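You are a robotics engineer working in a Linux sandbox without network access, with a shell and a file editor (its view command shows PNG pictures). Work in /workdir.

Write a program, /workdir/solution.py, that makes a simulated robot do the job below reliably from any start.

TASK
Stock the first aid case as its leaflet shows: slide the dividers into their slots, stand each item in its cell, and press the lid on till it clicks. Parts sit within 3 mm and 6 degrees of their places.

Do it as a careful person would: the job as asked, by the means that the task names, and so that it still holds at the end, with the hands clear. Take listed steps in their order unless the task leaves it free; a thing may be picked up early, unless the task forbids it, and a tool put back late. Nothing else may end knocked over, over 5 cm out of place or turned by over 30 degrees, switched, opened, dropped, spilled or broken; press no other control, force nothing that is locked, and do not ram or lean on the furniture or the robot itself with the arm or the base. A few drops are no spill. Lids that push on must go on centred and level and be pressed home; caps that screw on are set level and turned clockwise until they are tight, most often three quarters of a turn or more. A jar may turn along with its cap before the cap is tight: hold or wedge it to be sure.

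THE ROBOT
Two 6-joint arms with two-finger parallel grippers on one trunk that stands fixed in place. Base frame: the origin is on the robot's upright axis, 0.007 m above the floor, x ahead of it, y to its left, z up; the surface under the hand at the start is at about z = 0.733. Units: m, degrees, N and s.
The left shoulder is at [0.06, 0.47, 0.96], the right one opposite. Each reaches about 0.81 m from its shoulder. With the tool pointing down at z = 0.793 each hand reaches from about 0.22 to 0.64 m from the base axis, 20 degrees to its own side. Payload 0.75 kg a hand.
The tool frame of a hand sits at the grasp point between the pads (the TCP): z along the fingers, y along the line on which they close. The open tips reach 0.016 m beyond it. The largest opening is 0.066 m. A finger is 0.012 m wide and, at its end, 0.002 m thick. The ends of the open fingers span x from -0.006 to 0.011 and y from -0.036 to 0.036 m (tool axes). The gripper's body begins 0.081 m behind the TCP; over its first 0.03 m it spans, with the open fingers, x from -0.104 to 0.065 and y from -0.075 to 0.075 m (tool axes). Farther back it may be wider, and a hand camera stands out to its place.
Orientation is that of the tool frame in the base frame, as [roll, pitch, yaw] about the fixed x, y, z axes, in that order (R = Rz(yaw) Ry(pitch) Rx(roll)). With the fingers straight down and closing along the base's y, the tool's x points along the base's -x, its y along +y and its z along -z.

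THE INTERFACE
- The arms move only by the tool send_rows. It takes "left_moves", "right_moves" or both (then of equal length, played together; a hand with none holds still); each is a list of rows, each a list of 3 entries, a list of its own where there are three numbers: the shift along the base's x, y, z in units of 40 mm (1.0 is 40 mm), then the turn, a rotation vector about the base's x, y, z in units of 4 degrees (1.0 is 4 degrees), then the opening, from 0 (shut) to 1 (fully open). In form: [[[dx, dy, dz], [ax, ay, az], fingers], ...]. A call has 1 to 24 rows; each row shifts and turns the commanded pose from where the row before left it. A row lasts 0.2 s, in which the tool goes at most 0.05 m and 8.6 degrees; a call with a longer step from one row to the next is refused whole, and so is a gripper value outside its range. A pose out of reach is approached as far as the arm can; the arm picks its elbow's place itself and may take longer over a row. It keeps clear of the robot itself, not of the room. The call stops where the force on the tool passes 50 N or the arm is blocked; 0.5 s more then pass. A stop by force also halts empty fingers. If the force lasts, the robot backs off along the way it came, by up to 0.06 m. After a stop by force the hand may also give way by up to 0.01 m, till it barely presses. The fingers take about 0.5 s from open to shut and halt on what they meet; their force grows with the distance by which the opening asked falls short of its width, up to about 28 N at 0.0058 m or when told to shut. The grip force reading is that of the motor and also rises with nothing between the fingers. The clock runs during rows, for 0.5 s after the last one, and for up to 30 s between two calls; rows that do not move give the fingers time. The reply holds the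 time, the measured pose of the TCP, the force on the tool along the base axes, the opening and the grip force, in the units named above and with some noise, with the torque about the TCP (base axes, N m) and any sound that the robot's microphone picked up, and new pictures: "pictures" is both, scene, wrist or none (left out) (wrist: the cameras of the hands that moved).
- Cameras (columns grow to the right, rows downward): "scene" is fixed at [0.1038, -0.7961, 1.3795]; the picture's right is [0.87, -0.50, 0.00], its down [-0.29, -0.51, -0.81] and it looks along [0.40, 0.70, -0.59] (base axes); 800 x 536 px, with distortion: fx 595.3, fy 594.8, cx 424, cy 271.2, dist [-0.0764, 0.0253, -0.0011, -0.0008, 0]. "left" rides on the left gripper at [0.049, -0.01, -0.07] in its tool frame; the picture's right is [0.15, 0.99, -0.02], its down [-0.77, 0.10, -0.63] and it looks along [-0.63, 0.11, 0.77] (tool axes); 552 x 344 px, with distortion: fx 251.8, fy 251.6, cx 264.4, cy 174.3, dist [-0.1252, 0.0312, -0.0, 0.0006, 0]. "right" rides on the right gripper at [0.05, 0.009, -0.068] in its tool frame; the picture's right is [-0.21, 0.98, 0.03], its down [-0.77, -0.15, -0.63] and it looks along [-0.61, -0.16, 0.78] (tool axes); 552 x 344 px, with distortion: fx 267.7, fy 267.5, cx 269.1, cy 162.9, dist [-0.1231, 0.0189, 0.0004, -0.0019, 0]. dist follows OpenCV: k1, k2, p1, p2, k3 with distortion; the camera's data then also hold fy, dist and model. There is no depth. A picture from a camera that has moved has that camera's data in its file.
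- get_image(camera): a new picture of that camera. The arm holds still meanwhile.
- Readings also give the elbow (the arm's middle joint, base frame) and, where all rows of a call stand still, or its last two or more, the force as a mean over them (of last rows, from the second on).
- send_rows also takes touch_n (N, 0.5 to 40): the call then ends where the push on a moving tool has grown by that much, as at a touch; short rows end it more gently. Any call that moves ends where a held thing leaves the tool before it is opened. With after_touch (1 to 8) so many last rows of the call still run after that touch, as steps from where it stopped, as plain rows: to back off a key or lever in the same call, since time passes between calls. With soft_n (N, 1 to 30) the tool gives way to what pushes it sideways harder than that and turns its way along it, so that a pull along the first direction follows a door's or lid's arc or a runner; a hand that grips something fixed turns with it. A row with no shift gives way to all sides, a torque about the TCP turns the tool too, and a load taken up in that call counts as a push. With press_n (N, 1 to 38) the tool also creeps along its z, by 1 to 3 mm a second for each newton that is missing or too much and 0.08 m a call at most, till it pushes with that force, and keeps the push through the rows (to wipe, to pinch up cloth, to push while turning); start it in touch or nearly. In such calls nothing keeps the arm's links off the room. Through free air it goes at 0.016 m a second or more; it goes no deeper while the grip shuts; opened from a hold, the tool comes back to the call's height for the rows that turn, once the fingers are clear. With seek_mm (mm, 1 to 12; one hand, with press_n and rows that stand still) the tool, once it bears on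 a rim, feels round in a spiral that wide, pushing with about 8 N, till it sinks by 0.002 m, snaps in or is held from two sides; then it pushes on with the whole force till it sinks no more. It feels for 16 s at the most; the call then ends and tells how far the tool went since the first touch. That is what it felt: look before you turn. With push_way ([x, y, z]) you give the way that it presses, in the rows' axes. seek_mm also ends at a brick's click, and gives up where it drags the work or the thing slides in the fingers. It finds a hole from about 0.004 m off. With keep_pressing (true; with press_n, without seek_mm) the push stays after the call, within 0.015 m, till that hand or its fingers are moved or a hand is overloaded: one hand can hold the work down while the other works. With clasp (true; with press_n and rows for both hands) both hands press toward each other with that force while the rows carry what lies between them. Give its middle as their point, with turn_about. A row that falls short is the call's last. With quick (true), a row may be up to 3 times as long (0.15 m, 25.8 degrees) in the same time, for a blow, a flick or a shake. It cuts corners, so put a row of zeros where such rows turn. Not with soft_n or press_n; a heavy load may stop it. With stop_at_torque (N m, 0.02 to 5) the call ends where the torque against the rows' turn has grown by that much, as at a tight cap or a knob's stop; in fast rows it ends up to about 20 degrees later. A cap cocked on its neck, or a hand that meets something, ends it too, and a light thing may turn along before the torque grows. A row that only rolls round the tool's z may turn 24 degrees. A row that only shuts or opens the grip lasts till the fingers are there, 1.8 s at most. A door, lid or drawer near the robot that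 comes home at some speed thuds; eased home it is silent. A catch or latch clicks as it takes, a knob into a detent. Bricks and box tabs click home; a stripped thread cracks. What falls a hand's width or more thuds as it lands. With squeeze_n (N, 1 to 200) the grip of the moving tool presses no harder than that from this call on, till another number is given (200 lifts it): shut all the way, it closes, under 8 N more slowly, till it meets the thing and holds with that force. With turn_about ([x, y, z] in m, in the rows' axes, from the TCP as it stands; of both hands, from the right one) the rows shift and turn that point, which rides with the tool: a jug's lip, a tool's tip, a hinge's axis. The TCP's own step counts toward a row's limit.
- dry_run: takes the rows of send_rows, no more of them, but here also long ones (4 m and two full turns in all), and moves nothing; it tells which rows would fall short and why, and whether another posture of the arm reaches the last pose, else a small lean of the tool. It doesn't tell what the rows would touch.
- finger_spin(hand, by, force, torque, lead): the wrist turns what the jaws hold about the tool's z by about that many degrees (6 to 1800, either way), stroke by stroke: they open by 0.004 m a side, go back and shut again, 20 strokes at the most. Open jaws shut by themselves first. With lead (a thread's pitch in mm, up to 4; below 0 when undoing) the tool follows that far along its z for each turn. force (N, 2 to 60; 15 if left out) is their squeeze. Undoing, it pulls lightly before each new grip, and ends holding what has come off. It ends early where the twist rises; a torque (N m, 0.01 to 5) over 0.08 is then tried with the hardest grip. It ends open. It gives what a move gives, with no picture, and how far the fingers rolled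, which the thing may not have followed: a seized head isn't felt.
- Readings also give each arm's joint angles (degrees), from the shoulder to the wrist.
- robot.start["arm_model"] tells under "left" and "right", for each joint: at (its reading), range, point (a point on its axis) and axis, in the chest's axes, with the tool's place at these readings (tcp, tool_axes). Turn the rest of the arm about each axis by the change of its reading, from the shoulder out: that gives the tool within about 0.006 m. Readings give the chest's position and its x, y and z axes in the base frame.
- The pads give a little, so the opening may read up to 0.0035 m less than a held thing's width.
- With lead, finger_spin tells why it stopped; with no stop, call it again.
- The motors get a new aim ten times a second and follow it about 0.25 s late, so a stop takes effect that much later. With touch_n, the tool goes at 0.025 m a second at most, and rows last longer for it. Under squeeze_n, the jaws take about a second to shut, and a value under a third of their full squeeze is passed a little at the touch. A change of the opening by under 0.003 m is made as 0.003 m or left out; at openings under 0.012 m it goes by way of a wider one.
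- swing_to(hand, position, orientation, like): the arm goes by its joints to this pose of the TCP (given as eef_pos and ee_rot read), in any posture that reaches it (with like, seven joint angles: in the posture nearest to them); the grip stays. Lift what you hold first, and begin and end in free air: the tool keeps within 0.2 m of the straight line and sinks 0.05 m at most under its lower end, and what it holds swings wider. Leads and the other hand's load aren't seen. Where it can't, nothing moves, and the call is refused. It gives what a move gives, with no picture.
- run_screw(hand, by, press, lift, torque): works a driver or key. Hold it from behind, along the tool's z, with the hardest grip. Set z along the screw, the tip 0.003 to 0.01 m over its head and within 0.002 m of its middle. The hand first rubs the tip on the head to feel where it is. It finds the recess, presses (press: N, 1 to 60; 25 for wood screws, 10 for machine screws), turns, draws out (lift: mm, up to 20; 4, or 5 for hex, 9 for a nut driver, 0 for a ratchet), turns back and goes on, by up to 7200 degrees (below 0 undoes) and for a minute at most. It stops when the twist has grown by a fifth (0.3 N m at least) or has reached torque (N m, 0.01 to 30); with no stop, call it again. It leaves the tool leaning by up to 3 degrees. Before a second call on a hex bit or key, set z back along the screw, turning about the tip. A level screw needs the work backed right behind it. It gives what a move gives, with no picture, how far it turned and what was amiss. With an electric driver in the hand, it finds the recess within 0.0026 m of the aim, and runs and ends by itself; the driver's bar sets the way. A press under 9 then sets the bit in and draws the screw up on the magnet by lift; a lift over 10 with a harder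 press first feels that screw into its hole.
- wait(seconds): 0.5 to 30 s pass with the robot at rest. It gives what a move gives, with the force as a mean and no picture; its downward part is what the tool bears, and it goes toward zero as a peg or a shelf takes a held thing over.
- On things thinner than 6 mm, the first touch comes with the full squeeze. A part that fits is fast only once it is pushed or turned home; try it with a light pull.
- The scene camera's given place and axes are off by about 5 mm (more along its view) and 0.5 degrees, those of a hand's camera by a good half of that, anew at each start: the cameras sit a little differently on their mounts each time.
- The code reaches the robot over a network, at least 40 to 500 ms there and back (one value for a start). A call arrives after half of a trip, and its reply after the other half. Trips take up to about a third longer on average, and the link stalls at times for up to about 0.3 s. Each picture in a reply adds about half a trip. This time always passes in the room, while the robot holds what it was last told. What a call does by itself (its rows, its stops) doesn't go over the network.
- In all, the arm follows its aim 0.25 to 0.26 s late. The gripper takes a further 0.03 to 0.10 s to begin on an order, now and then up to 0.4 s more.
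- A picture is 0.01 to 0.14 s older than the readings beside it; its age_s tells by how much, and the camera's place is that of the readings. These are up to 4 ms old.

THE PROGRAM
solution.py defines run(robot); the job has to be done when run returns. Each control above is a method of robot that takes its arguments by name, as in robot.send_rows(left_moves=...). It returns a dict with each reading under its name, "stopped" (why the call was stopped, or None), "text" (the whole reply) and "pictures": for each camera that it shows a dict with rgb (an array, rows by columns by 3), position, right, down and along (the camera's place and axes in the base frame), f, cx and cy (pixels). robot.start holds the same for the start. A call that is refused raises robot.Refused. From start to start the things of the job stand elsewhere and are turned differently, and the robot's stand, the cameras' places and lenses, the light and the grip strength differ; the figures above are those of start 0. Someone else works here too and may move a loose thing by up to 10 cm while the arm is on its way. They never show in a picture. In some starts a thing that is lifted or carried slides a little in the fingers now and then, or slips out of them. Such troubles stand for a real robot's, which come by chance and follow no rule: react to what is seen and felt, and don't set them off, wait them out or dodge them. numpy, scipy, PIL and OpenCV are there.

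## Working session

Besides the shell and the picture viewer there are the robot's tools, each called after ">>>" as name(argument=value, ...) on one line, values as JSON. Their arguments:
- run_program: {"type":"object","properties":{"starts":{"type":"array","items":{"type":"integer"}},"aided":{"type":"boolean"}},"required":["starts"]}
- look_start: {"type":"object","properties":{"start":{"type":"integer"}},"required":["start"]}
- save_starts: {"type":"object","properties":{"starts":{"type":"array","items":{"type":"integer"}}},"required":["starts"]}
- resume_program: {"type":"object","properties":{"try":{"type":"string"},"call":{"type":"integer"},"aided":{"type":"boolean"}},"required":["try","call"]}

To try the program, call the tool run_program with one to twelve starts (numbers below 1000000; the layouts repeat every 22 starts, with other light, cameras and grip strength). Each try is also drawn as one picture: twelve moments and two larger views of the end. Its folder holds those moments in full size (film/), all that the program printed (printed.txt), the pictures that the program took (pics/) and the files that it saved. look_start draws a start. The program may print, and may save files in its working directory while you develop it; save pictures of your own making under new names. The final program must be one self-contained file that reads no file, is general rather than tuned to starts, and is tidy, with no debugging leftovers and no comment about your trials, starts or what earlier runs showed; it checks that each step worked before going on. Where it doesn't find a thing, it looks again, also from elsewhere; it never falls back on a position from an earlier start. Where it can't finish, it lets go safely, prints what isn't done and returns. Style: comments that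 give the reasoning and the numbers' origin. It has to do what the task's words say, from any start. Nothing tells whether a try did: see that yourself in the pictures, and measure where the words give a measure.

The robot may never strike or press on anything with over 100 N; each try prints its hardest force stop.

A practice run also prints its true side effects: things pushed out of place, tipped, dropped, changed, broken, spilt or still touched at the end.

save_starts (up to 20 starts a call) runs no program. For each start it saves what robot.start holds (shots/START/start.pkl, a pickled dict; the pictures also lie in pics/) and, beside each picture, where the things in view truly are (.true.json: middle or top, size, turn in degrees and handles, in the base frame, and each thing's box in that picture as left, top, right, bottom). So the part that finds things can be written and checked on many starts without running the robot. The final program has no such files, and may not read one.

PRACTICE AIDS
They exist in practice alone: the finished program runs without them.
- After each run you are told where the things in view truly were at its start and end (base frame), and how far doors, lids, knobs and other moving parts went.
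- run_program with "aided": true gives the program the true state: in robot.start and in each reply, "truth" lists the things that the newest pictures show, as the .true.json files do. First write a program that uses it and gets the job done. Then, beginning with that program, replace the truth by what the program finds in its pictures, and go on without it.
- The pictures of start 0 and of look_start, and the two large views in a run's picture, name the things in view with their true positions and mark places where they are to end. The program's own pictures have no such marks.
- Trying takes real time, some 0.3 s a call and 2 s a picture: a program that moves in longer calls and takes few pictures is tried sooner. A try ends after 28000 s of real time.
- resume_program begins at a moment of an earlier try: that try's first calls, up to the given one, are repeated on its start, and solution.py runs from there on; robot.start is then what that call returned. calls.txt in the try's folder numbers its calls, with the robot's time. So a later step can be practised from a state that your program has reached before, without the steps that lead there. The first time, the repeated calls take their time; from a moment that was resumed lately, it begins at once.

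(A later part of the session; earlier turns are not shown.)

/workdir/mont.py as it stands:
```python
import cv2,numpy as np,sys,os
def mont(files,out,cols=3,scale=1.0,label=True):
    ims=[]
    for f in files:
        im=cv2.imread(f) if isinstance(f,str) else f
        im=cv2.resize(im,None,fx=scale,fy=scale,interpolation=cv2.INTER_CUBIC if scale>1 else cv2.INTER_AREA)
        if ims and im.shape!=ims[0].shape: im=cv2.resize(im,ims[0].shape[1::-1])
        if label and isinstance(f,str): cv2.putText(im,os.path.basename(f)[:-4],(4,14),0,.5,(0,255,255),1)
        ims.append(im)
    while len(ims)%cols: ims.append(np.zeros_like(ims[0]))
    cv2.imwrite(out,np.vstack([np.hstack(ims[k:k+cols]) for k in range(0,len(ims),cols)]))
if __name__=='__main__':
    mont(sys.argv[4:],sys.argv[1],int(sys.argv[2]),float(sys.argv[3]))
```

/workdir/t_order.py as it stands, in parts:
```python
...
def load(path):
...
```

```bash
cd /workdir && python3 - <<'E'
import glob,re,collections
rows=[]
for f in sorted(glob.glob('runs/0[4-6]*/log.txt')):
    cur=None
    for l in open(f):
        w=l.split()
        if len(w)<2: continue
        if w[1]=='take': cur=dict(f=f.split('/')[1],call=w[0],name=w[2]) ; rows.append(cur)
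        elif cur and w[1]=='gap' and len(w)>3: cur['gap']=float(w[2]); cur['F']=float(w[3]); cur['gc']=w[0]
        elif cur and w[1] in('down','half','corner'): cur.setdefault(w[1],[]).append(float(w[2]))
D=[r for r in rows if r['name']=='divider' and 'F' in r]
print(len(D), collections.Counter(int(r['F']//4*4) for r in D))
for r in D:
    if r['F']<15: print(r)
E
grep -n "squeeze" src/15_models.py src/10_geom.py
```

```text
682 Counter({32: 395, 24: 94, 28: 87, 20: 34, 16: 30, 12: 20, 8: 12, 4: 6, 0: 4})
{'f': '045_start90', 'call': '67', 'name': 'divider', 'gap': 2.5, 'F': 12.2, 'gc': '76', 'corner': [10.6], 'half': [16.7], 'down': [28.4]}
{'f': '045_start90', 'call': '87', 'name': 'divider', 'gap': 2.5, 'F': 13.1, 'gc': '100', 'corner': [8.7], 'half': [16.0], 'down': [28.9]}
{'f': '045_start93', 'call': '68', 'name': 'divider', 'gap': 2.6, 'F': 12.9, 'gc': '76', 'corner': [7.0], 'half': [14.7], 'down': [29.5]}
{'f': '046_start132', 'call': '65', 'name': 'divider', 'gap': 2.6, 'F': 10.8, 'gc': '75', 'corner': [8.1], 'half': [13.2], 'down': [29.4]}
{'f': '046_start132', 'call': '124', 'name': 'divider', 'gap': 2.6, 'F': 9.8, 'gc': '134', 'corner': [8.0], 'half': [14.3], 'down': [29.6]}
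{'f': '046_start132', 'call': '145', 'name': 'divider', 'gap': 2.6, 'F': 7.5, 'gc': '153', 'corner': [8.6], 'half': [15.1], 'down': [30.3]}
{'f': '046_start132', 'call': '184', 'name': 'divider', 'gap': 2.6, 'F': 10.9, 'gc': '192', 'corner': [8.6], 'half': [16.0], 'down': [30.6]}
{'f': '046_start138', 'call': '152', 'name': 'divider', 'gap': 2.4, 'F': 14.4, 'gc': '162', 'corner': [7.9], 'half': [15.7], 'down': [30.4]}
{'f': '046_start153', 'call': '47', 'name': 'divider', 'gap': 2.7, 'F': 13.0, 'gc': '57', 'corner': [8.5], 'half': [15.5], 'down': [29.2]}
{'f': '046_start153', 'call': '102', 'name': 'divider', 'gap': 2.7, 'F': 13.0, 'gc': '116', 'corner': [7.6], 'half': [15.0], 'down': [29.9]}
{'f': '046_start153', 'call': '127', 'name': 'divider', 'gap': 2.7, 'F': 12.4, 'gc': '145', 'corner': [7.1], 'half': [14.8], 'down': [29.7]}
{'f': '047_start161', 'call': '211', 'name': 'divider', 'gap': 2.0, 'F': 14.5, 'gc': '225', 'corner': [8.9], 'half': [16.8], 'down': [30.2]}
{'f': '048_start167', 'call': '142', 'name': 'divider', 'gap': 2.4, 'F': 14.3, 'gc': '153', 'corner': [7.8], 'half': [14.3], 'down': [28.1]}
{'f': '048_start169', 'call': '119', 'name': 'divider', 'gap': 2.2, 'F': 13.7, 'gc': '130', 'corner': [9.7], 'half': [15.0], 'down': [30.7]}
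{'f': '048_start171', 'call': '72', 'name': 'divider', 'gap': 2.6, 'F': 10.4, 'gc': '80', 'corner': [9.2], 'half': [14.7], 'down': [28.8]}
{'f': '048_start171', 'call': '212', 'name': 'divider', 'gap': 2.6, 'F': 9.3, 'gc': '220', 'corner': [9.3], 'half': [16.7], 'down': [29.5]}
{'f': '048_start174', 'call': '44', 'name': 'divider', 'gap': 2.7, 'F': 7.0, 'gc': '56', 'corner': [9.2], 'half': [15.2], 'down': [30.1]}
{'f': '048_start174', 'call': '91', 'name': 'divider', 'gap': 2.6, 'F': 10.4, 'gc': '101', 'corner': [8.2], 'half': [15.2], 'down': [29.2]}
{'f': '048_start174', 'call': '113', 'name': 'divider', 'gap': 2.7, 'F': 6.4, 'gc': '121', 'corner': [11.1], 'half': [15.0], 'down': [29.3]}
{'f': '048_start174', 'call': '156', 'name': 'divider', 'gap': 2.7, 'F': 7.7, 'gc': '170', 'corner': [8.5], 'half': [15.0], 'down': [30.6]}
{'f': '048_start174', 'call': '205', 'name': 'divider', 'gap': 2.6, 'F': 9.4, 'gc': '215', 'corner': [8.9], 'half': [15.5], 'down': [30.1]}
{'f': '049_start177', 'call': '201', 'name': 'divider', 'gap': 2.3, 'F': 12.2, 'gc': '212', 'corner': [7.7], 'half': [13.3], 'down': [27.8]}
{'f': '052_start182', 'call': '168', 'name': 'divider', 'gap': 2.8, 'F': 3.5, 'gc': '176', 'corner': [9.1], 'half': [14.7], 'down': [29.2]}
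{'f': '053_start190', 'call': '93', 'name': 'divider', 'gap': 2.2, 'F': 14.8, 'gc': '103', 'corner': [6.7], 'half': [15.5], 'down': [28.8]}
{'f': '053_start193', 'call': '124', 'name': 'divider', 'gap': 2.4, 'F': 13.6, 'gc': '132', 'corner': [8.2], 'half': [15.1], 'down': [28.6]}
{'f': '056_start301', 'call': '161', 'name': 'divider', 'gap': 2.2, 'F': 12.1, 'gc': '172', 'corner': [7.6], 'half': [15.1], 'down': [29.2]}
{'f': '056_start302', 'call': '113', 'name': 'divider', 'gap': 2.4, 'F': 11.5, 'gc': '128', 'corner': [8.8], 'half': [14.9], 'down': [30.3]}
{'f': '060_start305', 'call': '132', 'name': 'divider', 'gap': 2.8, 'F': 3.5, 'gc': '146', 'corner': [9.7], 'half': [16.8], 'down': [30.7]}
{'f': '060_start307', 'call': '46', 'name': 'divider', 'gap': 2.8, 'F': 6.5, 'gc': '59', 'corner': [9.1], 'half': [16.1], 'down': [30.0]}
{'f': '060_start311', 'call': '110', 'name': 'divider', 'gap': 2.9, 'F': 3.3, 'gc': '120', 'corner': [8.1], 'half': [15.4], 'down': [30.0]}
{'f': '061_start315', 'call': '70', 'name': 'divider', 'gap': 2.4, 'F': 14.0, 'gc': '79', 'corner': [7.8], 'half': [14.1], 'down': [28.8]}
{'f': '062_start327', 'call': '132', 'name': 'divider', 'gap': 2.7, 'F': 9.3, 'gc': '153', 'corner': [8.6], 'half': [15.2], 'down': [29.7]}
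{'f': '062_start327', 'call': '166', 'name': 'divider', 'gap': 2.5, 'F': 10.4, 'gc': '180', 'corner': [8.2], 'half': [15.6], 'down': [30.1]}
{'f': '062_start327', 'call': '212', 'name': 'divider', 'gap': 2.5, 'F': 11.3, 'gc': '222', 'corner': [7.7], 'half': [16.0], 'down': [30.5]}
{'f': '062_start330', 'call': '104', 'name': 'divider', 'gap': 2.3, 'F': 12.0, 'gc': '112', 'corner': [10.1], 'half': [15.5], 'down': [28.3]}
{'f': '062_start330', 'call': '204', 'name': 'divider', 'gap': 2.3, 'F': 12.3, 'gc': '212', 'corner': [8.7], 'half': [14.7], 'down': [30.3]}
{'f': '062_start331', 'call': '279', 'name': 'divider', 'gap': 0.0, 'F': 5.7, 'gc': '289'}
{'f': '062_start332', 'call': '169', 'name': 'divider', 'gap': 2.5, 'F': 12.6, 'gc': '179', 'corner': [5.7], 'half': [12.2], 'down': [28.2]}
{'f': '062_start332', 'call': '191', 'name': 'divider', 'gap': 2.5, 'F': 9.4, 'gc': '202', 'corner': [7.3], 'half': [13.5], 'down': [30.2]}
{'f': '062_start333', 'call': '75', 'name': 'divider', 'gap': 3.0, 'F': 3.8, 'gc': '85', 'corner': [8.7], 'half': [13.2], 'down': [25.9]}
{'f': '062_start333', 'call': '183', 'name': 'divider', 'gap': 2.2, 'F': 14.9, 'gc': '195', 'corner': [8.0], 'half': [17.1], 'down': [29.5]}
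src/15_models.py:47:    axes about which it can topple. It is held with `squeeze` newtons at most, and weighs about `weight`.
src/15_models.py:50:    def __init__(self, name, solids, holds, sideways=(0,), depth=0, turns=2, falls='', squeeze=200, weight=0.3):
src/15_models.py:52:        self.kind = self.squeezed = self
src/15_models.py:53:        self.squeeze, self.weight = squeeze, weight
src/15_models.py:112:    return Part(name, solids, holds, (-15, -7, 0, 7, 15), falls='xy', squeeze=5)
src/15_models.py:115:def round_item(name, colour, width, band, top, *cap, squeeze=7):
src/15_models.py:120:    return Part(name, solids, holds, turns=24, falls='y', squeeze=squeeze)
src/15_models.py:125:    roll = round_item('elastic bandage', 'beige', 41.6, (20.3, 34.8), [(41.6, 55)], squeeze=1.1)
src/15_models.py:129:    roll.give, roll.squeezed = 19 * MM, copy.copy(roll)
src/15_models.py:130:    Thing.__init__(roll.squeezed, roll.name, [Solid('beige', top), Solid('hidden', foot)])
src/15_models.py:131:    roll.squeezed.turns = DIVIDER.turns
```

```bash
cd /workdir && python3 mont.py m.jpg 2 0.9 runs/062_start333/d096_055_after.jpg runs/062_start333/d097_058_after.jpg runs/062_start333/d098_061_after.jpg runs/062_start333/d098_059_case.jpg 2>&1 | tail -3; cat src/15_models.py
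```

```text
# ----------------------------------------------------------------------------
# The hand and the kit. Sizes are in mm, as measured on them with the hands' cameras.
# Each part's origin is in the middle of its foot.
# ----------------------------------------------------------------------------

DOWN = np.diag([-1.0, 1.0, -1.0])       # fingers down, the hand's camera toward the robot
TIP = np.array([3.5, 0, 16]) * MM       # the middle of the fingers' ends, in the tool's frame
# The gripper's rail, motor and spare bracket, each with some 4 mm added for safety.
HAND = (block('hidden', span(76), span(158), (-115, -77)), block('hidden', span(68), span(76), (-230, -115)),
        block('hidden', (-108, -34), span(52), (-144, -86)))
CAMERA = (block('hidden', span(28), span(26), (-24, 2)),)      # in its own frame
DECK = Thing('deck', [block('hidden', (0, 180), span(1400), (0, 835))], np.eye(4))      # that the arms stand on


def hand_pose(place, heading, lean=0.0, sideways=0.0):
    """The tool pointing down, its tip swung by `lean` toward `heading`; it closes across that."""
    turn = pose(turn=(0, 0, heading)) @ pose(turn=(sideways, 0, 0)) @ pose(turn=(0, -lean, 0))
    return pose(place, turn[:3, :3] @ DOWN)


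def lean_of(tools):
    return np.arctan2(-tools[..., 2, 0], -tools[..., 2, 2])


@functools.lru_cache(maxsize=None)
def make_fingers(gap):
    """In the tool's frame. The fingers are wedges, and only their tips close on each other."""
    wedge = [(x, y, 16) for x in (-1.3, 8.4) for y in (0, 2.2)]
    wedge += [(x, y, -40) for x in (-21.1, 19.9) for y in (5.4, 25.8)]
    root = [(x, y, -40) for x in (-21.1, 21) for y in (5.4, 26)]
    root += [(x, y, z) for x in (-27, 29) for y in (6, 29) for z in (-47, -81)]
    return Thing('fingers', [Solid(colour, [(x, side * (gap / 2 + y), z) for x, y, z in corners])
                             for side in (-1, 1) for colour, corners in (('finger', wedge), ('hidden', root))])


PLAY = 11 * MM      # by which the fingers are wider apart than what they go round


class Part(Thing):
    """A thing to be handled, with all poses of the tool (`grips`, in its frame) that can hold it.

    A hold is the place that the fingers' ends pass by `depth`, the hand's heading (degrees), the
    width there, and how much less it is liked than the best. The hand may lean in each, also
    `sideways`. `turns` are the rotations that leave the part looking the same, and `falls` the
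    axes about which it can topple. It is held with `squeeze` newtons at most, and weighs about `weight`.
    """

    def __init__(self, name, solids, holds, sideways=(0,), depth=0, turns=2, falls='', squeeze=200, weight=0.3):
        super().__init__(name, solids)
        self.kind = self.squeezed = self
        self.squeeze, self.weight = squeeze, weight
        self.give = 0.0         # by how much it is narrower in the fingers
        self.turns = np.array([upright(0, 0, 0, 2 * np.pi * k / turns) for k in range(turns)])
        self.rests = [np.eye(4)]
        for axis in falls:
            turn = pose(turn=np.eye(3)['xy'.index(axis)] * 90 * DEG)
            corners = carry(turn, self.corners)
            self.rests.append(pose(-corners.min(0) - np.ptp(corners, axis=0) * [0.5, 0.5, 0]) @ turn)
        ways = np.array([(*place, *rest, lean, side) for place, *rest in holds
                         for lean in range(-140, 141, 5) for side in sideways])
        self.grips = np.array([hand_pose(way[:3] * MM, *way[[3, 6, 7]] * DEG) for way in ways])
        self.grips = self.grips @ pose(depth * MM * UP - TIP)
        self.widths, self.drawbacks = ways[:, 4] * MM, ways[:, 5]
        # Fingers that lean sideways need more room on their way down.
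        self.openings = self.widths + PLAY + 3 * depth * MM * np.abs(ways[:, 7] * DEG)
        self.plain = (ways[:, 5] == 0) & np.isin(ways[:, 6], (0, 15, 25, 35, 40, 45, 50)) & (ways[:, 7] % 10 == 0)

    @property
    def soft(self):
        return self.kind.give > 0

    @property
    def dented(self):
        return self.solids is not self.kind.solids


PITCH, UNITS = 25, 10           # each row of the case is ten units long, with slots between them
ROW = 35.1                      # from the spine's middle to a row's
FLOOR, RIM = 6, 36              # heights in the case
FAR, NEAR = 1, -1               # the rows; the near one lies along the wall with the label


def make_case():
    """x runs to the right and y away from the label; grey ribs with chamfers form the slots."""
    length, width = 249.6, 128.2    # inside
    solids = [block('white', span(length), span(width), (2.6, FLOOR))]
    holds = [((side * 128.3, y, 21), 90, 7, 1.5) for side in (-1, 1) for y in (-45, -25, 25)]       # end walls
    for k in range(UNITS):
        left, right = (k - UNITS / 2) * PITCH + np.array([1.85, PITCH - 1.85])
        profile = [(x, z) for x in (left, right) for z in (FLOOR, RIM - 3)]
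        profile += [(left + 1.6, RIM), (right - 1.6, RIM)]
        for ys in (span(20), (width / 2 - 4.4, width / 2), (-width / 2, 4.4 - width / 2)):
            solids.append(Solid('rib', [(x, y, z) for y in ys for x, z in profile]))
        if k:
            solids.append(block('white', (left - 5.3, left + 1.6), span(12.2), (FLOOR, RIM)))
        holds.append((((left + right) / 2, 0, 18), 0, 20, abs(k - 4.5) / 4))                    # spine
    for side in (-1, 1):
        for out, zs in ((np.array([0, 2.5]), (2.6, RIM)), (np.array([2.5, 7]), (26.6, 27.2))):  # wall, flange
            solids.append(block('white', span(length + 2 * out[1]), side * (width / 2 + out), zs))
            solids.append(block('white', side * (length / 2 + out), span(width + 2 * out[0]), zs))
    return Part('case', solids, holds)


def carton(name, colour, length, height):
    """Held above the case's rim and its own middle, gently enough for card; a thin one also by its faces."""
    holds = [((0, 0, 37), 0, 43.6, 0), ((0, 0, height - 12), 0, 43.6, 0.4)]
    holds += [((0, 0, 49), 90, length, 0.6)] * (length < 20)
    solids = [block(shade, span(length), span(43.6), np.multiply(zs, height))
              for shade, zs in ((colour, (0.3, 1)), ('label', (0.1, 0.3)), (colour, (0, 0.1)))]
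    return Part(name, solids, holds, (-15, -7, 0, 7, 15), falls='xy', squeeze=5)


def round_item(name, colour, width, band, top, *cap, squeeze=7):
    """The label has a white `band` between these heights; `top` gives the body's upper rings."""
    solids = [drum(colour, (width, band[1]), *top), drum('label', (width, band[0]), (width, band[1])),
              drum(colour, (width - 8 * bool(cap), 0), (width - 3 * bool(cap), band[0])), *cap]
    holds = [((0, 0, 37), 0, width, 0), ((0, 0, 43), 0, width, 0.4)]
    return Part(name, solids, holds, turns=24, falls='y', squeeze=squeeze)


def make_bandage():
    """The roll is so soft that even the lightest grip leaves it dented, with an oval top to go by."""
    roll = round_item('elastic bandage', 'beige', 41.6, (20.3, 34.8), [(41.6, 55)], squeeze=1.1)
    ends = drum('beige', (30, 42), (30, 54)).corners / MM
    top = np.r_[ends - (5.3, 0, 0), ends + (5.3, 0, 0)]
    foot = np.r_[top[top[:, 2] < 43], drum('beige', (41.6, 0), (41.6, 10)).corners / MM]
    roll.give, roll.squeezed = 19 * MM, copy.copy(roll)
    Thing.__init__(roll.squeezed, roll.name, [Solid('beige', top), Solid('hidden', foot)])
    roll.squeezed.turns = DIVIDER.turns
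    return roll


def make_tray(xs, ys):
    return Thing('tray', [block('white', xs, ys, (6, 8))])


CASE = make_case()
DIVIDER = Part('divider', [block('orange', span(2.9), span(57), (0, 28.6)),
                           block('orange', span(2.9), span(25.4), (28.6, 43.7))],
               [((0, 0, 30), 90, 2.9, 0), ((0, 0, 36), 90, 2.9, 0.4), ((0, 0, 37), 0, 25.4, 4)],
               falls='y', weight=0.05)
ITEMS = [
    carton('exam glove box', 'purple', 65.6, 62),
    carton('gauze pad box', 'green', 65.6, 58),
    carton('bandage strip box', 'red', 16.7, 66),
    carton('alcohol wipe box', 'yellow', 16.7, 60),
    round_item('burn gel jar', 'pink', 42.3, (6, 14), [(42.3, 40), (41, 42)], drum('pink', (41.8, 42), (41.8, 55.7))),
    round_item('cotton ball jar', 'grey', 42.3, (6, 14), [(42.3, 41), (41, 43)],
               drum('grey', (41.8, 43), (41.8, 55.7))),
    make_bandage(),
    round_item('cold spray can', 'teal', 40, (6.5, 16.8), [(40, 49), (37, 53)], drum('teal', (38, 53), (38, 72.2))),
    round_item('eye wash bottle', 'blue', 39.6, (5.5, 15.6), [(39.6, 45.6), (33.6, 50.2)],
               drum('blue', (25.6, 50.2), (25.6, 67.9))),
    round_item('iodine bottle', 'brown', 38.6, (6.1, 16.3), [(38.6, 46.8), (34, 52.6)],
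               drum('black', (23.7, 52.6), (23.7, 69.9))),
]
LID = Part('lid', [bevelled('green', span(99.6), span(15.5), (75.2, 86.5), 1.7)]
           + [bevelled('green', (side * 39, side * 49.8), span(15.5), (56.7, 78.2), 1.7) for side in (-1, 1)]
           + [block('clear', span(262.7), span(140), (0, 58.4))],
           [((0, 0, 80), 0, 15.5, 0)], range(-30, 31, 10), depth=12, weight=2.5)
LID.sign = Thing('lid', LID.solids[:3])
LID_SEAT = pose((0, 0, 27 * MM))     # on the case's flange
TRAY_FLOOR = 4 * MM
TRAYS = {'left': make_tray(span(284), span(254)), 'right': make_tray(span(290), span(318))}     # roughly

SHEET = pose(turn=(60 * DEG, 0, 0))     # the leaflet leans back; y runs up the sheet
PANEL = SHEET @ pose((134.5 * MM, 64.3 * MM, 0))     # its drawing of the stocked case from above
PANEL_SCALE = 0.464
LEAFLET = Thing('leaflet', [Solid(colour, carry(SHEET, list(itertools.product(*sides)))) for colour, *sides in (
    ('white', span(421.4), (0, 301), (-1, 0)), ('rib', (73.3, 195.8), (31.4, 97.2), (0, 0.1)))])
LEAFLET.sign = Thing('leaflet', [block('white', span(421), (0, 24), (0, 6))])
# Till they have been seen, things may stand anywhere round the case, and the leaflet behind it.
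UNSEEN = Thing('unseen', [block('hidden', span(1400), span(700), (0, 95)),
                          Solid('hidden', [(x, y, z) for x in span(560) for y, z in ((100, 0), (250, 270), (400, 0))])])
# The items' colours in print, over the mean red, green and blue of the whole drawing.
INKS = {'purple': (1.14, 0.99, 1.31), 'green': (0.92, 1.20, 0.96), 'red': (1.26, 0.76, 0.69),
        'yellow': (1.33, 1.25, 0.70), 'pink': (1.36, 1.05, 1.21), 'grey': (0.99, 1.00, 1.04),
        'beige': (0.94, 0.88, 0.78), 'teal': (0.61, 1.09, 1.14), 'blue': (0.62, 0.82, 1.14),
        'brown': (0.77, 0.70, 0.67)}
```

View /workdir/m.jpg

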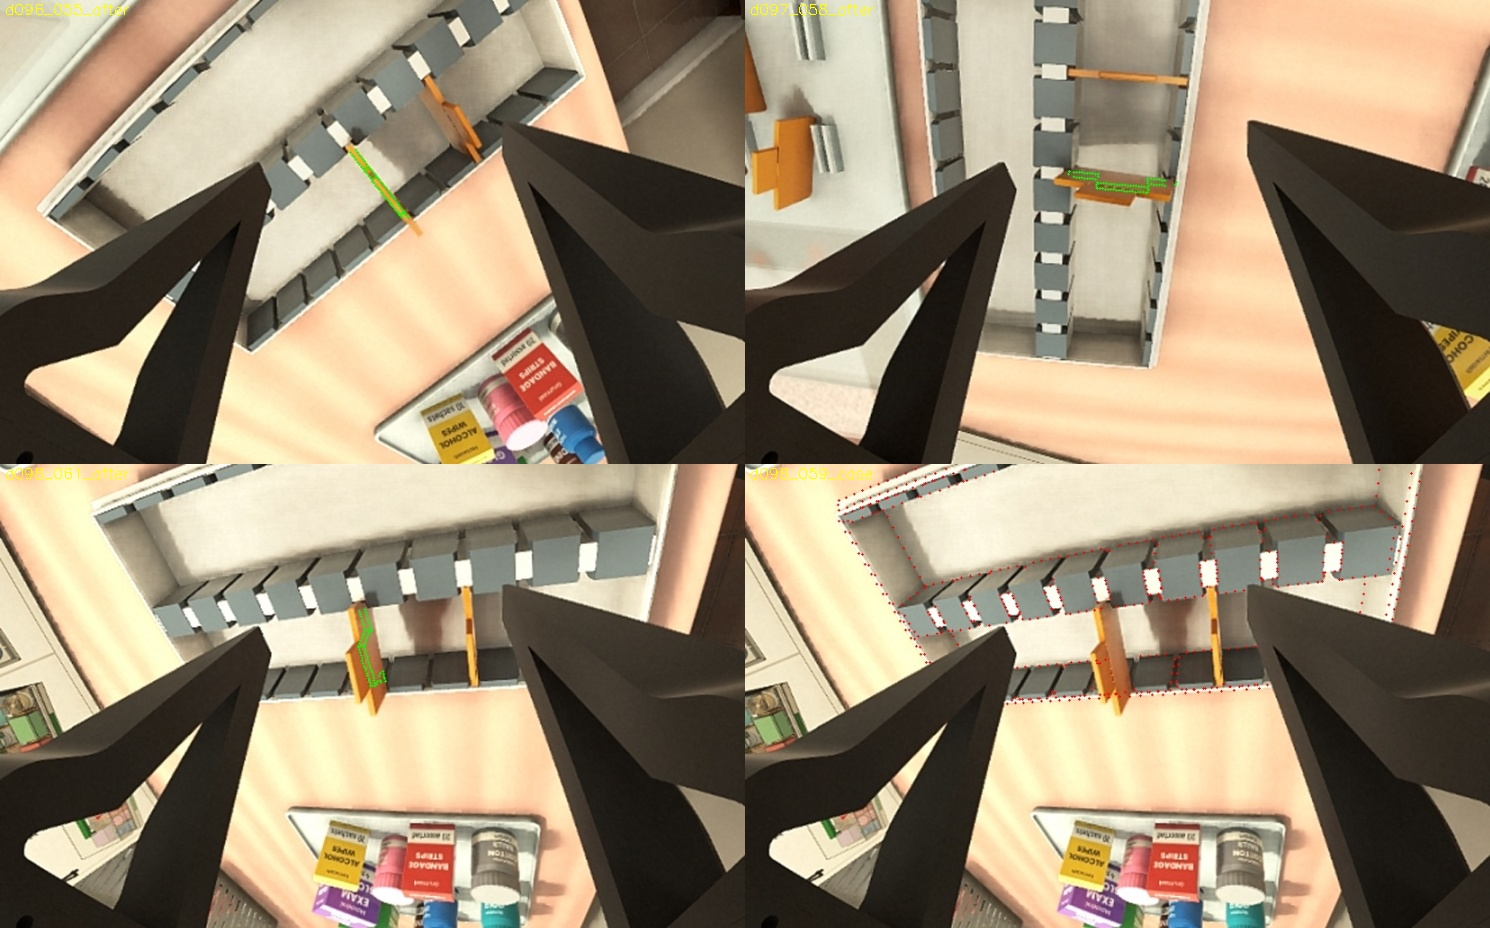

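```bash
cd /workdir && cat src/20_vision.py
```

```text
# ----------------------------------------------------------------------------
# Seeing: known shapes are matched to the pictures' edges; colour only tells them apart
# ----------------------------------------------------------------------------

# Hue and its leeway (degrees), least and most saturation, with the case's white as neutral.
COLOURS = {
    'white': (0, 180, 0.0, 0.16), 'rib': (0, 180, 0.0, 0.3), 'finger': (0, 180, 0.0, 1.0),
    'clear': (0, 180, 0.0, 0.35), 'label': (0, 180, 0.0, 0.3),
    'grey': (0, 180, 0.0, 0.09), 'black': (0, 180, 0.0, 0.25), 'orange': (23, 11, 0.45, 1.0),
    'red': (2, 11, 0.37, 1.0), 'pink': (322, 26, 0.17, 0.55), 'brown': (16, 12, 0.27, 0.8),
    'beige': (39, 13, 0.17, 0.42), 'yellow': (51, 12, 0.3, 1.0), 'green': (127, 14, 0.23, 1.0),
    'teal': (181, 14, 0.33, 1.0), 'blue': (217, 11, 0.33, 1.0), 'purple': (273, 14, 0.21, 1.0),
}
DARKNESS = {'finger': 2, 'rib': 1}      # darker than the background, and than white
GRID = 1.5 * MM                         # of the maps seen from above


def sample(image, pixels, method=cv2.INTER_LINEAR):
    """The image's values at a two-dimensional array of pixel positions."""
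    return cv2.remap(image, pixels.astype(np.float32), None, method, borderMode=cv2.BORDER_REPLICATE)


def likeness(rgb, colour):
    """How well each pixel goes with the colour, from 0 to 1."""
    hue, saturation, _ = cv2.split(cv2.cvtColor(np.maximum(rgb, 0) + np.float32(6), cv2.COLOR_RGB2HSV))
    middle, leeway, least, most = COLOURS[colour]
    off_hue = np.maximum(np.abs(wrap(hue - middle, 360)) - leeway, 0) / 10
    off_saturation = np.maximum(np.maximum(least - saturation, saturation - most), 0) / 0.08
    return np.exp(-off_hue ** 2 - off_saturation ** 2)


class View:
    """A picture from a hand's camera, and where that hand was."""

    def __init__(self, arm, picture):
        self.arm, self.angles, self.gap = arm, arm.angles, arm.gap
        self.raw = np.asarray(picture['rgb'])
        self.focal = np.array([picture['f'], picture['fy']])
        self.centre = np.array([picture['cx'], picture['cy']])
        self.distortion = np.array(picture['dist'], float)
        self.refresh()

    def refresh(self, tool=None):
        """Takes up what is known by now of the arm and its camera."""
        self.rgb = (self.raw / self.arm.white).astype(np.float32)
        self.tool = self.arm.true_pose(self.angles) if tool is None else tool
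        self.frame = self.tool @ self.arm.mount
        self.eye = self.frame[:3, 3]
        self.fingers = make_fingers(round(self.gap / MM)).at(self.tool)

    def project(self, points):
        local = carry(inverse(self.frame), points)
        x, y = np.moveaxis(local[..., :2] / np.maximum(local[..., 2:], 1e-4), -1, 0)
        k1, k2, p1, p2, k3 = self.distortion
        r2 = np.minimum(x * x + y * y, 3.0)     # the lens model holds only a little beyond the corners
        gain = 1 + r2 * (k1 + r2 * (k2 + r2 * k3)) + 2 * (p1 * np.clip(y, -2, 2) + p2 * np.clip(x, -2, 2))
        return np.stack([x * gain + p2 * r2, y * gain + p1 * r2], -1) * self.focal + self.centre

    def rays(self, pixels):
        flat = cv2.undistortPointsIter(((pixels - self.centre) / self.focal).reshape(-1, 1, 2), np.eye(3),
                                       self.distortion, None, None, (3, 20, 1e-7))[:, 0]
        return unit(np.c_[flat, np.ones(len(flat))]) @ self.frame[:3, :3].T

    def holds(self, pixels, border=3):
        return np.all((pixels > border) & (pixels < np.array(self.raw.shape[1::-1]) - 1 - border), -1)

    def open_sight(self):
        """At a quarter of the picture's size: 1 where the fingers aren't in the way."""
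        pixels = np.stack(np.meshgrid(*[np.arange(0.0, size, 4) for size in self.raw.shape[1::-1]]), -1)
        clear = np.isinf(cast([self.fingers], self.eye, self.rays(pixels))[0])
        return cv2.erode(clear.reshape(pixels.shape[:2]).astype(np.float32), np.ones((3, 3)))

    def rectified(self, points):
        """The picture drawn on a grid of points, and where it really shows them."""
        pixels = self.project(points)
        return sample(self.rgb, pixels), sample(self.open_sight, pixels / 4) * self.holds(pixels)


class Outline:
    """Points on the edges of a thing that show in a view, some pixels apart."""

    def __init__(self, view, thing, others):
        self.view, self.count = view, 0
        ends = thing.outline(view.eye)
        lengths = np.linalg.norm(np.cross(*unit(ends - view.eye).swapaxes(0, 1)), axis=1) * view.focal[0]
        points, along = spaced(ends, lengths, np.clip(lengths.sum() / 300, 2, 6))
        pixels = view.project(points)
        inside = view.holds(pixels)
        if not inside.any():
            return
        points, along, pixels = points[inside], along[inside], pixels[inside]
        slopes = (view.project(points[:, None] + 1e-5 * np.eye(3)) - pixels[:, None]) / 1e-5
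        normals = unit(np.einsum('nk,nkj->nj', along, slopes))[:, ::-1] * [1, -1]
        across = pixels + np.array([-1.5, -0.1, 0.1, 1.5])[:, None, None] * normals
        hiders = [] if thing.name == 'fingers' else [view.fingers, *others]
        depths, colours = (a.reshape(4, -1) for a in cast([thing], view.eye, view.rays(across)))
        hidden = cast(hiders, view.eye, view.rays(pixels + (across[::3] - pixels) * 2))[0].reshape(2, -1)
        distances = np.linalg.norm(points - view.eye, axis=1)
        # An edge shows where the colour changes or the surface bends, unless another lies too near.
        bent = np.abs(depths[0] + depths[3] - 2 * distances) > 0.5 * distances / view.focal[0]
        keep = (depths[1:3].max(0) > distances - MM) & (depths[1:3].min(0) > distances - 3 * MM)
        keep &= (hidden.min(0) > distances) & (colours[0] == colours[1]) & (colours[2] == colours[3])
        keep &= (bent | (colours[0] != colours[3])) & np.all(colours != 'hidden', 0) & np.any(colours != '', 0)
        keep &= (colours[0] != colours[3]) | ~np.isin(colours[0], list(DARKNESS))
        self.count, self.pixels, self.normals = keep.sum(), pixels[keep], normals[keep]
        self.colours, self.points = colours[::3, keep], points[keep]
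        shifts = np.einsum('nkj,nj->nk', slopes[keep], self.normals)
        self.terms = np.c_[shifts, np.cross(self.points - thing.place, shifts)]     # pixels per step

    def edges(self, reach):
        """Along each normal: offsets, the contrast of an edge there (or 0), and how well its colours fit."""
        offsets = np.arange(-reach - 1.5, reach + 1.6, 0.5)
        strips = sample(self.view.rgb, self.pixels[:, None] + offsets[:, None] * self.normals[:, None],
                        cv2.INTER_CUBIC)
        change = ndimage.gaussian_filter1d(strips, 1.2, axis=1, order=1, mode='nearest')[:, 3:-3]
        contrast = np.linalg.norm(change, axis=2)
        fitting = np.ones_like(contrast)
        for before, after in set(zip(*self.colours)):
            rows = (self.colours[0] == before) & (self.colours[1] == after)
            for colour, other, part in ((before, after, slice(0, -6)), (after, before, slice(6, None))):
                like = likeness(strips[rows, part], colour or other)
                fitting[rows] *= 0.2 + 0.8 * (like if colour else 1 - like)
            fitting[rows] *= change[rows].sum(2) * (DARKNESS.get(before, 0) - DARKNESS.get(after, 0)) >= 0
        low, peak, high = contrast[:, :-2], contrast[:, 1:-1], contrast[:, 2:]
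        between = np.clip(0.25 * (low - high) / np.minimum(low - 2 * peak + high, -1e-6), -0.25, 0.25)
        return offsets[4:-4] + between, peak * ((peak >= high) & (peak > low) & (peak > 3)), fitting[:, 1:-1]

    def search(self, reach):
        """How far along each normal the likeliest edge lies, and how well its colours fit (0 for none)."""
        offsets, contrast, fitting = self.edges(reach)
        best = np.arange(self.count), (np.sqrt(contrast) * fitting * np.exp(-(offsets / reach) ** 2 / 2)).argmax(1)
        return offsets[best], fitting[best] * (contrast[best] > 0)


def outlines_of(thing, views, others):
    return [outline for view in views if (outline := Outline(view, thing, others)).count]


def spaced(ends, lengths, spacing):
    """Evenly spaced points on line segments, and the segments' directions there."""
    totals = np.cumsum(lengths)
    marks = np.arange(spacing / 2, totals[-1], spacing)
    edge = np.searchsorted(totals, marks)
    along = ends[edge, 1] - ends[edge, 0]
    return ends[edge, 0] + along * ((totals[edge] - marks) / lengths[edge])[:, None], unit(along)


ON_TABLE = np.diag([10 * MM, 10 * MM, 1.5 * MM, 0, 0, 10 * DEG])
ANYHOW = np.diag(spread(20 * MM, 5 * DEG))


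class Fit:
    """A thing moved till its edges lie on those in the views.

    The columns of `freedom` are the steps by which its pose may be off. `support` is the share of
    its outline that the pictures confirm, `covariance` how well that fixes its pose.
    """

    def __init__(self, thing, views, others=(), freedom=ON_TABLE, reaches=(5, 3, 2), amounts=(0,) * 6):
        self.views, self.others, self.thing = views, others, thing.at(nudged(thing.frame, freedom @ amounts))
        self.guess = thing.frame  #DEV
        for reach in reaches:
            self.support, self.merit, self.count, self.covariance = 0.0, 0.0, 0, freedom @ freedom.T
            if not (outlines := outlines_of(self.thing, views, others)):
                return
            terms = np.concatenate([outline.terms for outline in outlines]) @ freedom
            offsets, fitting = map(np.concatenate, zip(*(outline.search(reach) for outline in outlines)))
            offsets, self.count = offsets + terms @ amounts, len(terms)
            # Neighbours err alike, so a view counts as 40 points at most, good to half a pixel.
            worth = (fitting > 0) * min(1, 40 * len(outlines) / self.count) / 0.5 ** 2
            for scale in np.array([0.6, 0.4, 0.3, 0.2, 0.2]) * reach:
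                weights = worth / (1 + ((offsets - terms @ amounts) / scale) ** 2)
                normal = terms.T @ (terms * weights[:, None]) + np.eye(6)
                amounts = np.linalg.solve(normal, terms.T @ (weights * offsets))
            self.thing.frame = nudged(thing.frame, freedom @ amounts)
            self.covariance = freedom @ np.linalg.solve(normal, freedom.T)
            hits = np.exp(-((offsets - terms @ amounts) / 1.2) ** 2) / (self.count + 5)
            self.support, self.merit = hits @ (fitting > 0), hits @ np.sqrt(fitting) - unlikelihood(amounts)

    def colouring(self):
        """How well the pixels that the thing covers go with its colours. Glare leaves that open."""
        total, count = 0.0, 1e-9
        for view in self.views:
            for colour, rgb in covered(view, self.thing, self.others).items():
                glare = (rgb * view.arm.white).max(1) > 245
                total, count = total + np.maximum(likeness(rgb[None], colour), 0.6 * glare).sum(), count + len(rgb)
        return total / count

    @property
    def quality(self):
        return self.support * self.colouring

    @property
    def evidence(self):
        """Also counts how much is in view, as any straight edge confirms a sliver of a big thing."""
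        return (self.support - 0.25) * self.colouring * self.count

    @property
    def confirmed(self):
        """Stray edges alone give a support of 0.2 to 0.4; a clear outline makes up for washed-out colours."""
        return self.support > 0.42 and self.colouring > np.interp(self.support, (0.42, 0.6, 0.72), (0.57, 0.4, 0.2))


def unlikelihood(amounts):
    return 0.015 * np.log1p(np.square(amounts)).sum(-1)


def best_fit(thing, views, others, freedom):
    """A fit that isn't caught by stray edges: a swarm of poses settles on ever less blurred ones."""
    starts = [np.zeros(6)]
    if outlines := outlines_of(thing, views, others):
        terms = np.concatenate([outline.terms for outline in outlines]) @ freedom
        reach = int(np.clip(2 * np.linalg.norm(terms, axis=1).mean(), 8, 48))
        _, contrast, fitting = map(np.concatenate, zip(*(outline.edges(reach) for outline in outlines)))
        chance = np.random.default_rng(0)
        rows = chance.permutation(len(terms))[:250]
        terms, marks = terms[rows], np.pad(np.sqrt(fitting * np.minimum(contrast / 8, 1))[rows], ((0, 0), (9, 9)))
        swarms = chance.normal(size=(6, 200, 6)) * np.linspace(0.4, 1.4, 6)[:, None, None]
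        for blur in np.geomspace(reach / 5, 0.8, 12):
            size = 2 * int(3 * blur) + 1
            hill = np.exp(-np.linspace(-1.5, 1.5, size) ** 2)[None] - 1
            blurred = ndimage.grey_dilation(marks, structure=hill, mode='constant')
            cells = np.clip((2 * swarms @ terms.T + marks.shape[1] / 2).astype(int), 0, marks.shape[1] - 1)
            scores = blurred[np.arange(len(terms)), cells].mean(2) - unlikelihood(swarms)
            fittest = np.take_along_axis(swarms, np.argsort(-scores)[:, :20, None], 1)
            scatter = np.linalg.cholesky(np.linalg.inv(12 * terms.T @ terms / len(terms) / blur ** 2 + 4 * np.eye(6)))
            swarms = np.tile(fittest, (1, 10, 1)) + chance.normal(size=swarms.shape) @ scatter.T
        for start in fittest[np.argsort(-scores.max(1))[:4], 0]:
            if np.all(np.abs((starts - start) @ terms.T).mean(1) > 0.7):
                starts.append(start)
    return max((Fit(thing, views, others, freedom, (4, 3, 2), start) for start in starts), key=lambda fit: fit.merit)


def covered(view, thing, others=()):
    """For each of the thing's colours, samples of the picture where that colour should show."""
    corners = np.clip(view.project(carry(thing.frame, thing.corners)), 0, np.array(view.raw.shape[1::-1]) - 1)
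    pixels = np.stack(np.meshgrid(*np.linspace(corners.min(0), corners.max(0), 36).T), -1)
    rays = view.rays(pixels)
    depths, colours = cast([thing], view.eye, rays)
    shown = (depths < cast([view.fingers, *others], view.eye, rays)[0]) & (colours != 'hidden')
    rgb = sample(view.rgb, pixels).reshape(-1, 3)
    return {colour: rgb[shown & (colours == colour)] for colour in set(colours[shown])}


class Scan:
    """Looks for shapes in a square of the table, in the views redrawn as from above.

    A thing's top edges fall on each other in all views when these are drawn at the edges' height.
    """

    def __init__(self, views, middle, half_width):
        self.views, self.levels = views, {}
        steps = np.arange(-half_width, half_width, GRID)
        self.places = np.stack(np.meshgrid(middle[0] + steps, middle[1] + steps, indexing='ij'), -1)

    def level(self, height):
        """Each view at that height with its share in each cell, and the edges' mean orientation."""
        key = round(height / (2 * MM))
        if key not in self.levels:
            points = np.dstack([self.places, np.full(self.places.shape[:2], key * 2 * MM)])
            images, shown = zip(*(view.rectified(points) for view in self.views))
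            shares = (np.array(shown) / (np.sum(shown, 0) + 0.4)).astype(np.float32)
            edges = 0
            for image, share in zip(images, shares):
                smooth = cv2.GaussianBlur(np.log(image + 25), (0, 0), 0.7)
                slope = cv2.Sobel(smooth, -1, 0, 1) + 1j * cv2.Sobel(smooth, -1, 1, 0)
                edges = edges + share * (slope ** 2).sum(2) / ((np.abs(slope) ** 2).sum(2) + 0.1)
            self.levels[key] = images, shares, cv2.GaussianBlur(np.dstack([edges.real, edges.imag]), (0, 0), 0.8)
        return self.levels[key]

    @staticmethod
    def summed(image, offsets, weights):
        """For each cell, the weighted sum of the image at these offsets (complex) from it."""
        cells = np.round(np.array([offsets.real, offsets.imag]) / GRID).astype(int)
        half = np.abs(cells).max(1, keepdims=True)
        kernel = np.zeros(2 * half[:, 0] + 1, np.float32)
        np.add.at(kernel, tuple(cells + half), weights)
        return cv2.filter2D(image, -1, kernel, borderType=cv2.BORDER_CONSTANT)

    def candidates(self, thing, yaws, count):
        """The likeliest poses of the thing, which is given at its height over the base's origin."""
        eye, sign = 1000 * UP, thing.sign.at(thing.frame)
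        ends = sign.outline(eye)
        rim, along = spaced(ends, np.linalg.norm(np.diff(ends[..., :2], axis=1)[:, 0], axis=1), GRID)
        beside = rim + np.array([-0.5, 0.5])[:, None, None] * MM * unit(np.cross(along, UP))
        depths, colours = (a.reshape(2, -1) for a in cast([sign], eye, unit(beside.reshape(-1, 3) - eye)))
        tops = np.maximum(eye[2] - depths, 0)
        shows = (colours[0] != colours[1]) | (np.abs(tops[0] - tops[1]) > 4 * MM)
        shows &= np.abs(tops.max(0) - rim[:, 2]) < MM
        rim, normals = rim[shows], unit(along[shows, :2]) @ [1j, -1]
        layers = [(rim[part, :2] @ [1, 1j], normals[part] ** 2 / len(rim), self.level(rim[part, 2].mean())[2])
                  for part in by_height(rim, 8 * MM)]
        body = sign.inner_points
        fills = []
        for part in by_height(body, 12 * MM):
            images, shares, _ = self.level(body[part, 2].mean())
            like = sum(share * likeness(image, thing.colour) for image, share in zip(images, shares))
            fills.append((body[part, :2] @ [1, 1j], like))
        scores = []
        for turn in np.exp(1j * np.asarray(yaws)):
            edges = sum(self.summed(image[..., 0], points * turn, (weights * turn ** 2).real)
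                        + self.summed(image[..., 1], points * turn, (weights * turn ** 2).imag)
                        for points, weights, image in layers)
            colour = sum(self.summed(like, points * turn, 1 / len(body)) for points, like in fills)
            scores.append(edges * (0.05 + colour))
        best, which = np.max(scores, 0), np.argmax(scores, 0)
        peaks = np.argwhere((best == ndimage.maximum_filter(best, 11)) & (best > 0))
        peaks = sorted(map(tuple, peaks), key=lambda cell: -best[cell])[:count]
        self.scores = [best[cell] for cell in peaks]  #DEV
        return [thing.at(upright(*self.places[cell], 0, yaws[which[cell]]) @ thing.frame) for cell in peaks]


def by_height(points, step):
    """Masks that sort the points into layers from the top down; scant layers are left out."""
    layers = ((points[:, 2].max() - points[:, 2]) // step).astype(int)
    return [layers == k for k in np.flatnonzero(np.bincount(layers) > 0.1 * len(points))]
```

```bash
cd /workdir && cat > t_grip.py <<'E'
import pickle, numpy as np, sys
def show(folder, a, b):
    st, reps = pickle.load(open(f'runs/{folder}/replies.pkl','rb'))
    out=[]
    for i in range(a,b+1):
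        n,k,r = reps[i-1]
        rows=k.get('right_moves')
        out.append('%d[sq%s dt%.1f g%.1f F%.1f]'%(i,k.get('squeeze_n','-'),r['t']-reps[i-2][2]['t'],r['right_finger_gap']*1000,r['right_gripper_force']))
    print(folder,' '.join(out))
for f,c in (('062_start333',85),('062_start333',62),('060_start311',120),('060_start305',146),('052_start182',176),('048_start174',56),('062_start327',153),('062_start332',202)):
    try: show(f,c-3,c+5)
    except Exception as e: print(f,e)
E
python3 t_grip.py
```

```text
062_start333 82[sq- dt1.3 g13.3 F0.0] 83[sq5 dt1.5 g3.0 F3.6] 84[sq5 dt1.1 g3.0 F3.7] 85[sq200 dt1.2 g3.0 F3.8] 86[sq- dt3.3 g3.0 F3.7] 87[sq- dt1.9 g3.0 F3.6] 88[sq- dt5.7 g3.0 F3.7] 89[sq- dt3.8 g3.0 F3.7] 90[sq- dt1.9 g3.0 F3.0]
062_start333 59[sq- dt1.3 g14.4 F0.0] 60[sq5 dt2.3 g2.2 F6.8] 61[sq5 dt1.1 g2.6 F6.7] 62[sq200 dt1.6 g1.9 F32.0] 63[sq- dt3.3 g1.9 F31.8] 64[sq- dt1.9 g1.9 F31.9] 65[sq- dt5.3 g1.9 F32.0] 66[sq- dt3.4 g1.9 F31.8] 67[sq- dt1.9 g1.9 F31.7]
060_start311 [Errno 2] No such file or directory: 'runs/060_start311/replies.pkl'
060_start305 [Errno 2] No such file or directory: 'runs/060_start305/replies.pkl'
052_start182 173[sq- dt1.2 g13.4 F0.1] 174[sq5 dt1.5 g2.8 F3.3] 175[sq5 dt1.0 g2.8 F3.7] 176[sq200 dt1.0 g2.8 F3.5] 177[sq- dt3.2 g2.8 F3.9] 178[sq- dt1.8 g2.8 F4.2] 179[sq- dt4.4 g2.8 F3.8] 180[sq- dt3.8 g2.8 F3.5] 181[sq- dt1.7 g2.8 F3.3]
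048_start174 53[sq- dt1.2 g13.5 F0.0] 54[sq5 dt1.3 g2.7 F6.6] 55[sq5 dt1.0 g2.7 F6.7] 56[sq200 dt0.9 g2.7 F7.0] 57[sq- dt3.6 g2.7 F6.1] 58[sq- dt1.9 g2.7 F6.4] 59[sq- dt4.3 g2.7 F6.9] 60[sq- dt3.7 g2.7 F6.4] 61[sq- dt1.6 g2.7 F6.5]
062_start327 150[sq- dt2.0 g14.3 F0.1] 151[sq5 dt1.2 g2.7 F9.6] 152[sq5 dt0.9 g2.7 F9.5] 153[sq200 dt0.8 g2.7 F9.3] 154[sq- dt3.8 g2.7 F9.6] 155[sq- dt1.6 g2.7 F9.8] 156[sq- dt3.7 g2.7 F9.3] 157[sq- dt3.1 g2.7 F9.0] 158[sq- dt1.5 g2.7 F9.5]
062_start332 199[sq- dt1.3 g14.0 F0.0] 200[sq5 dt1.4 g2.5 F9.9] 201[sq5 dt0.8 g2.5 F10.2] 202[sq200 dt0.9 g2.5 F9.4] 203[sq- dt3.7 g2.5 F10.2] 204[sq- dt1.8 g2.5 F10.0] 205[sq- dt4.8 g2.5 F10.4] 206[sq- dt3.4 g2.5 F10.1] 207[sq- dt1.5 g2.5 F10.2]
```

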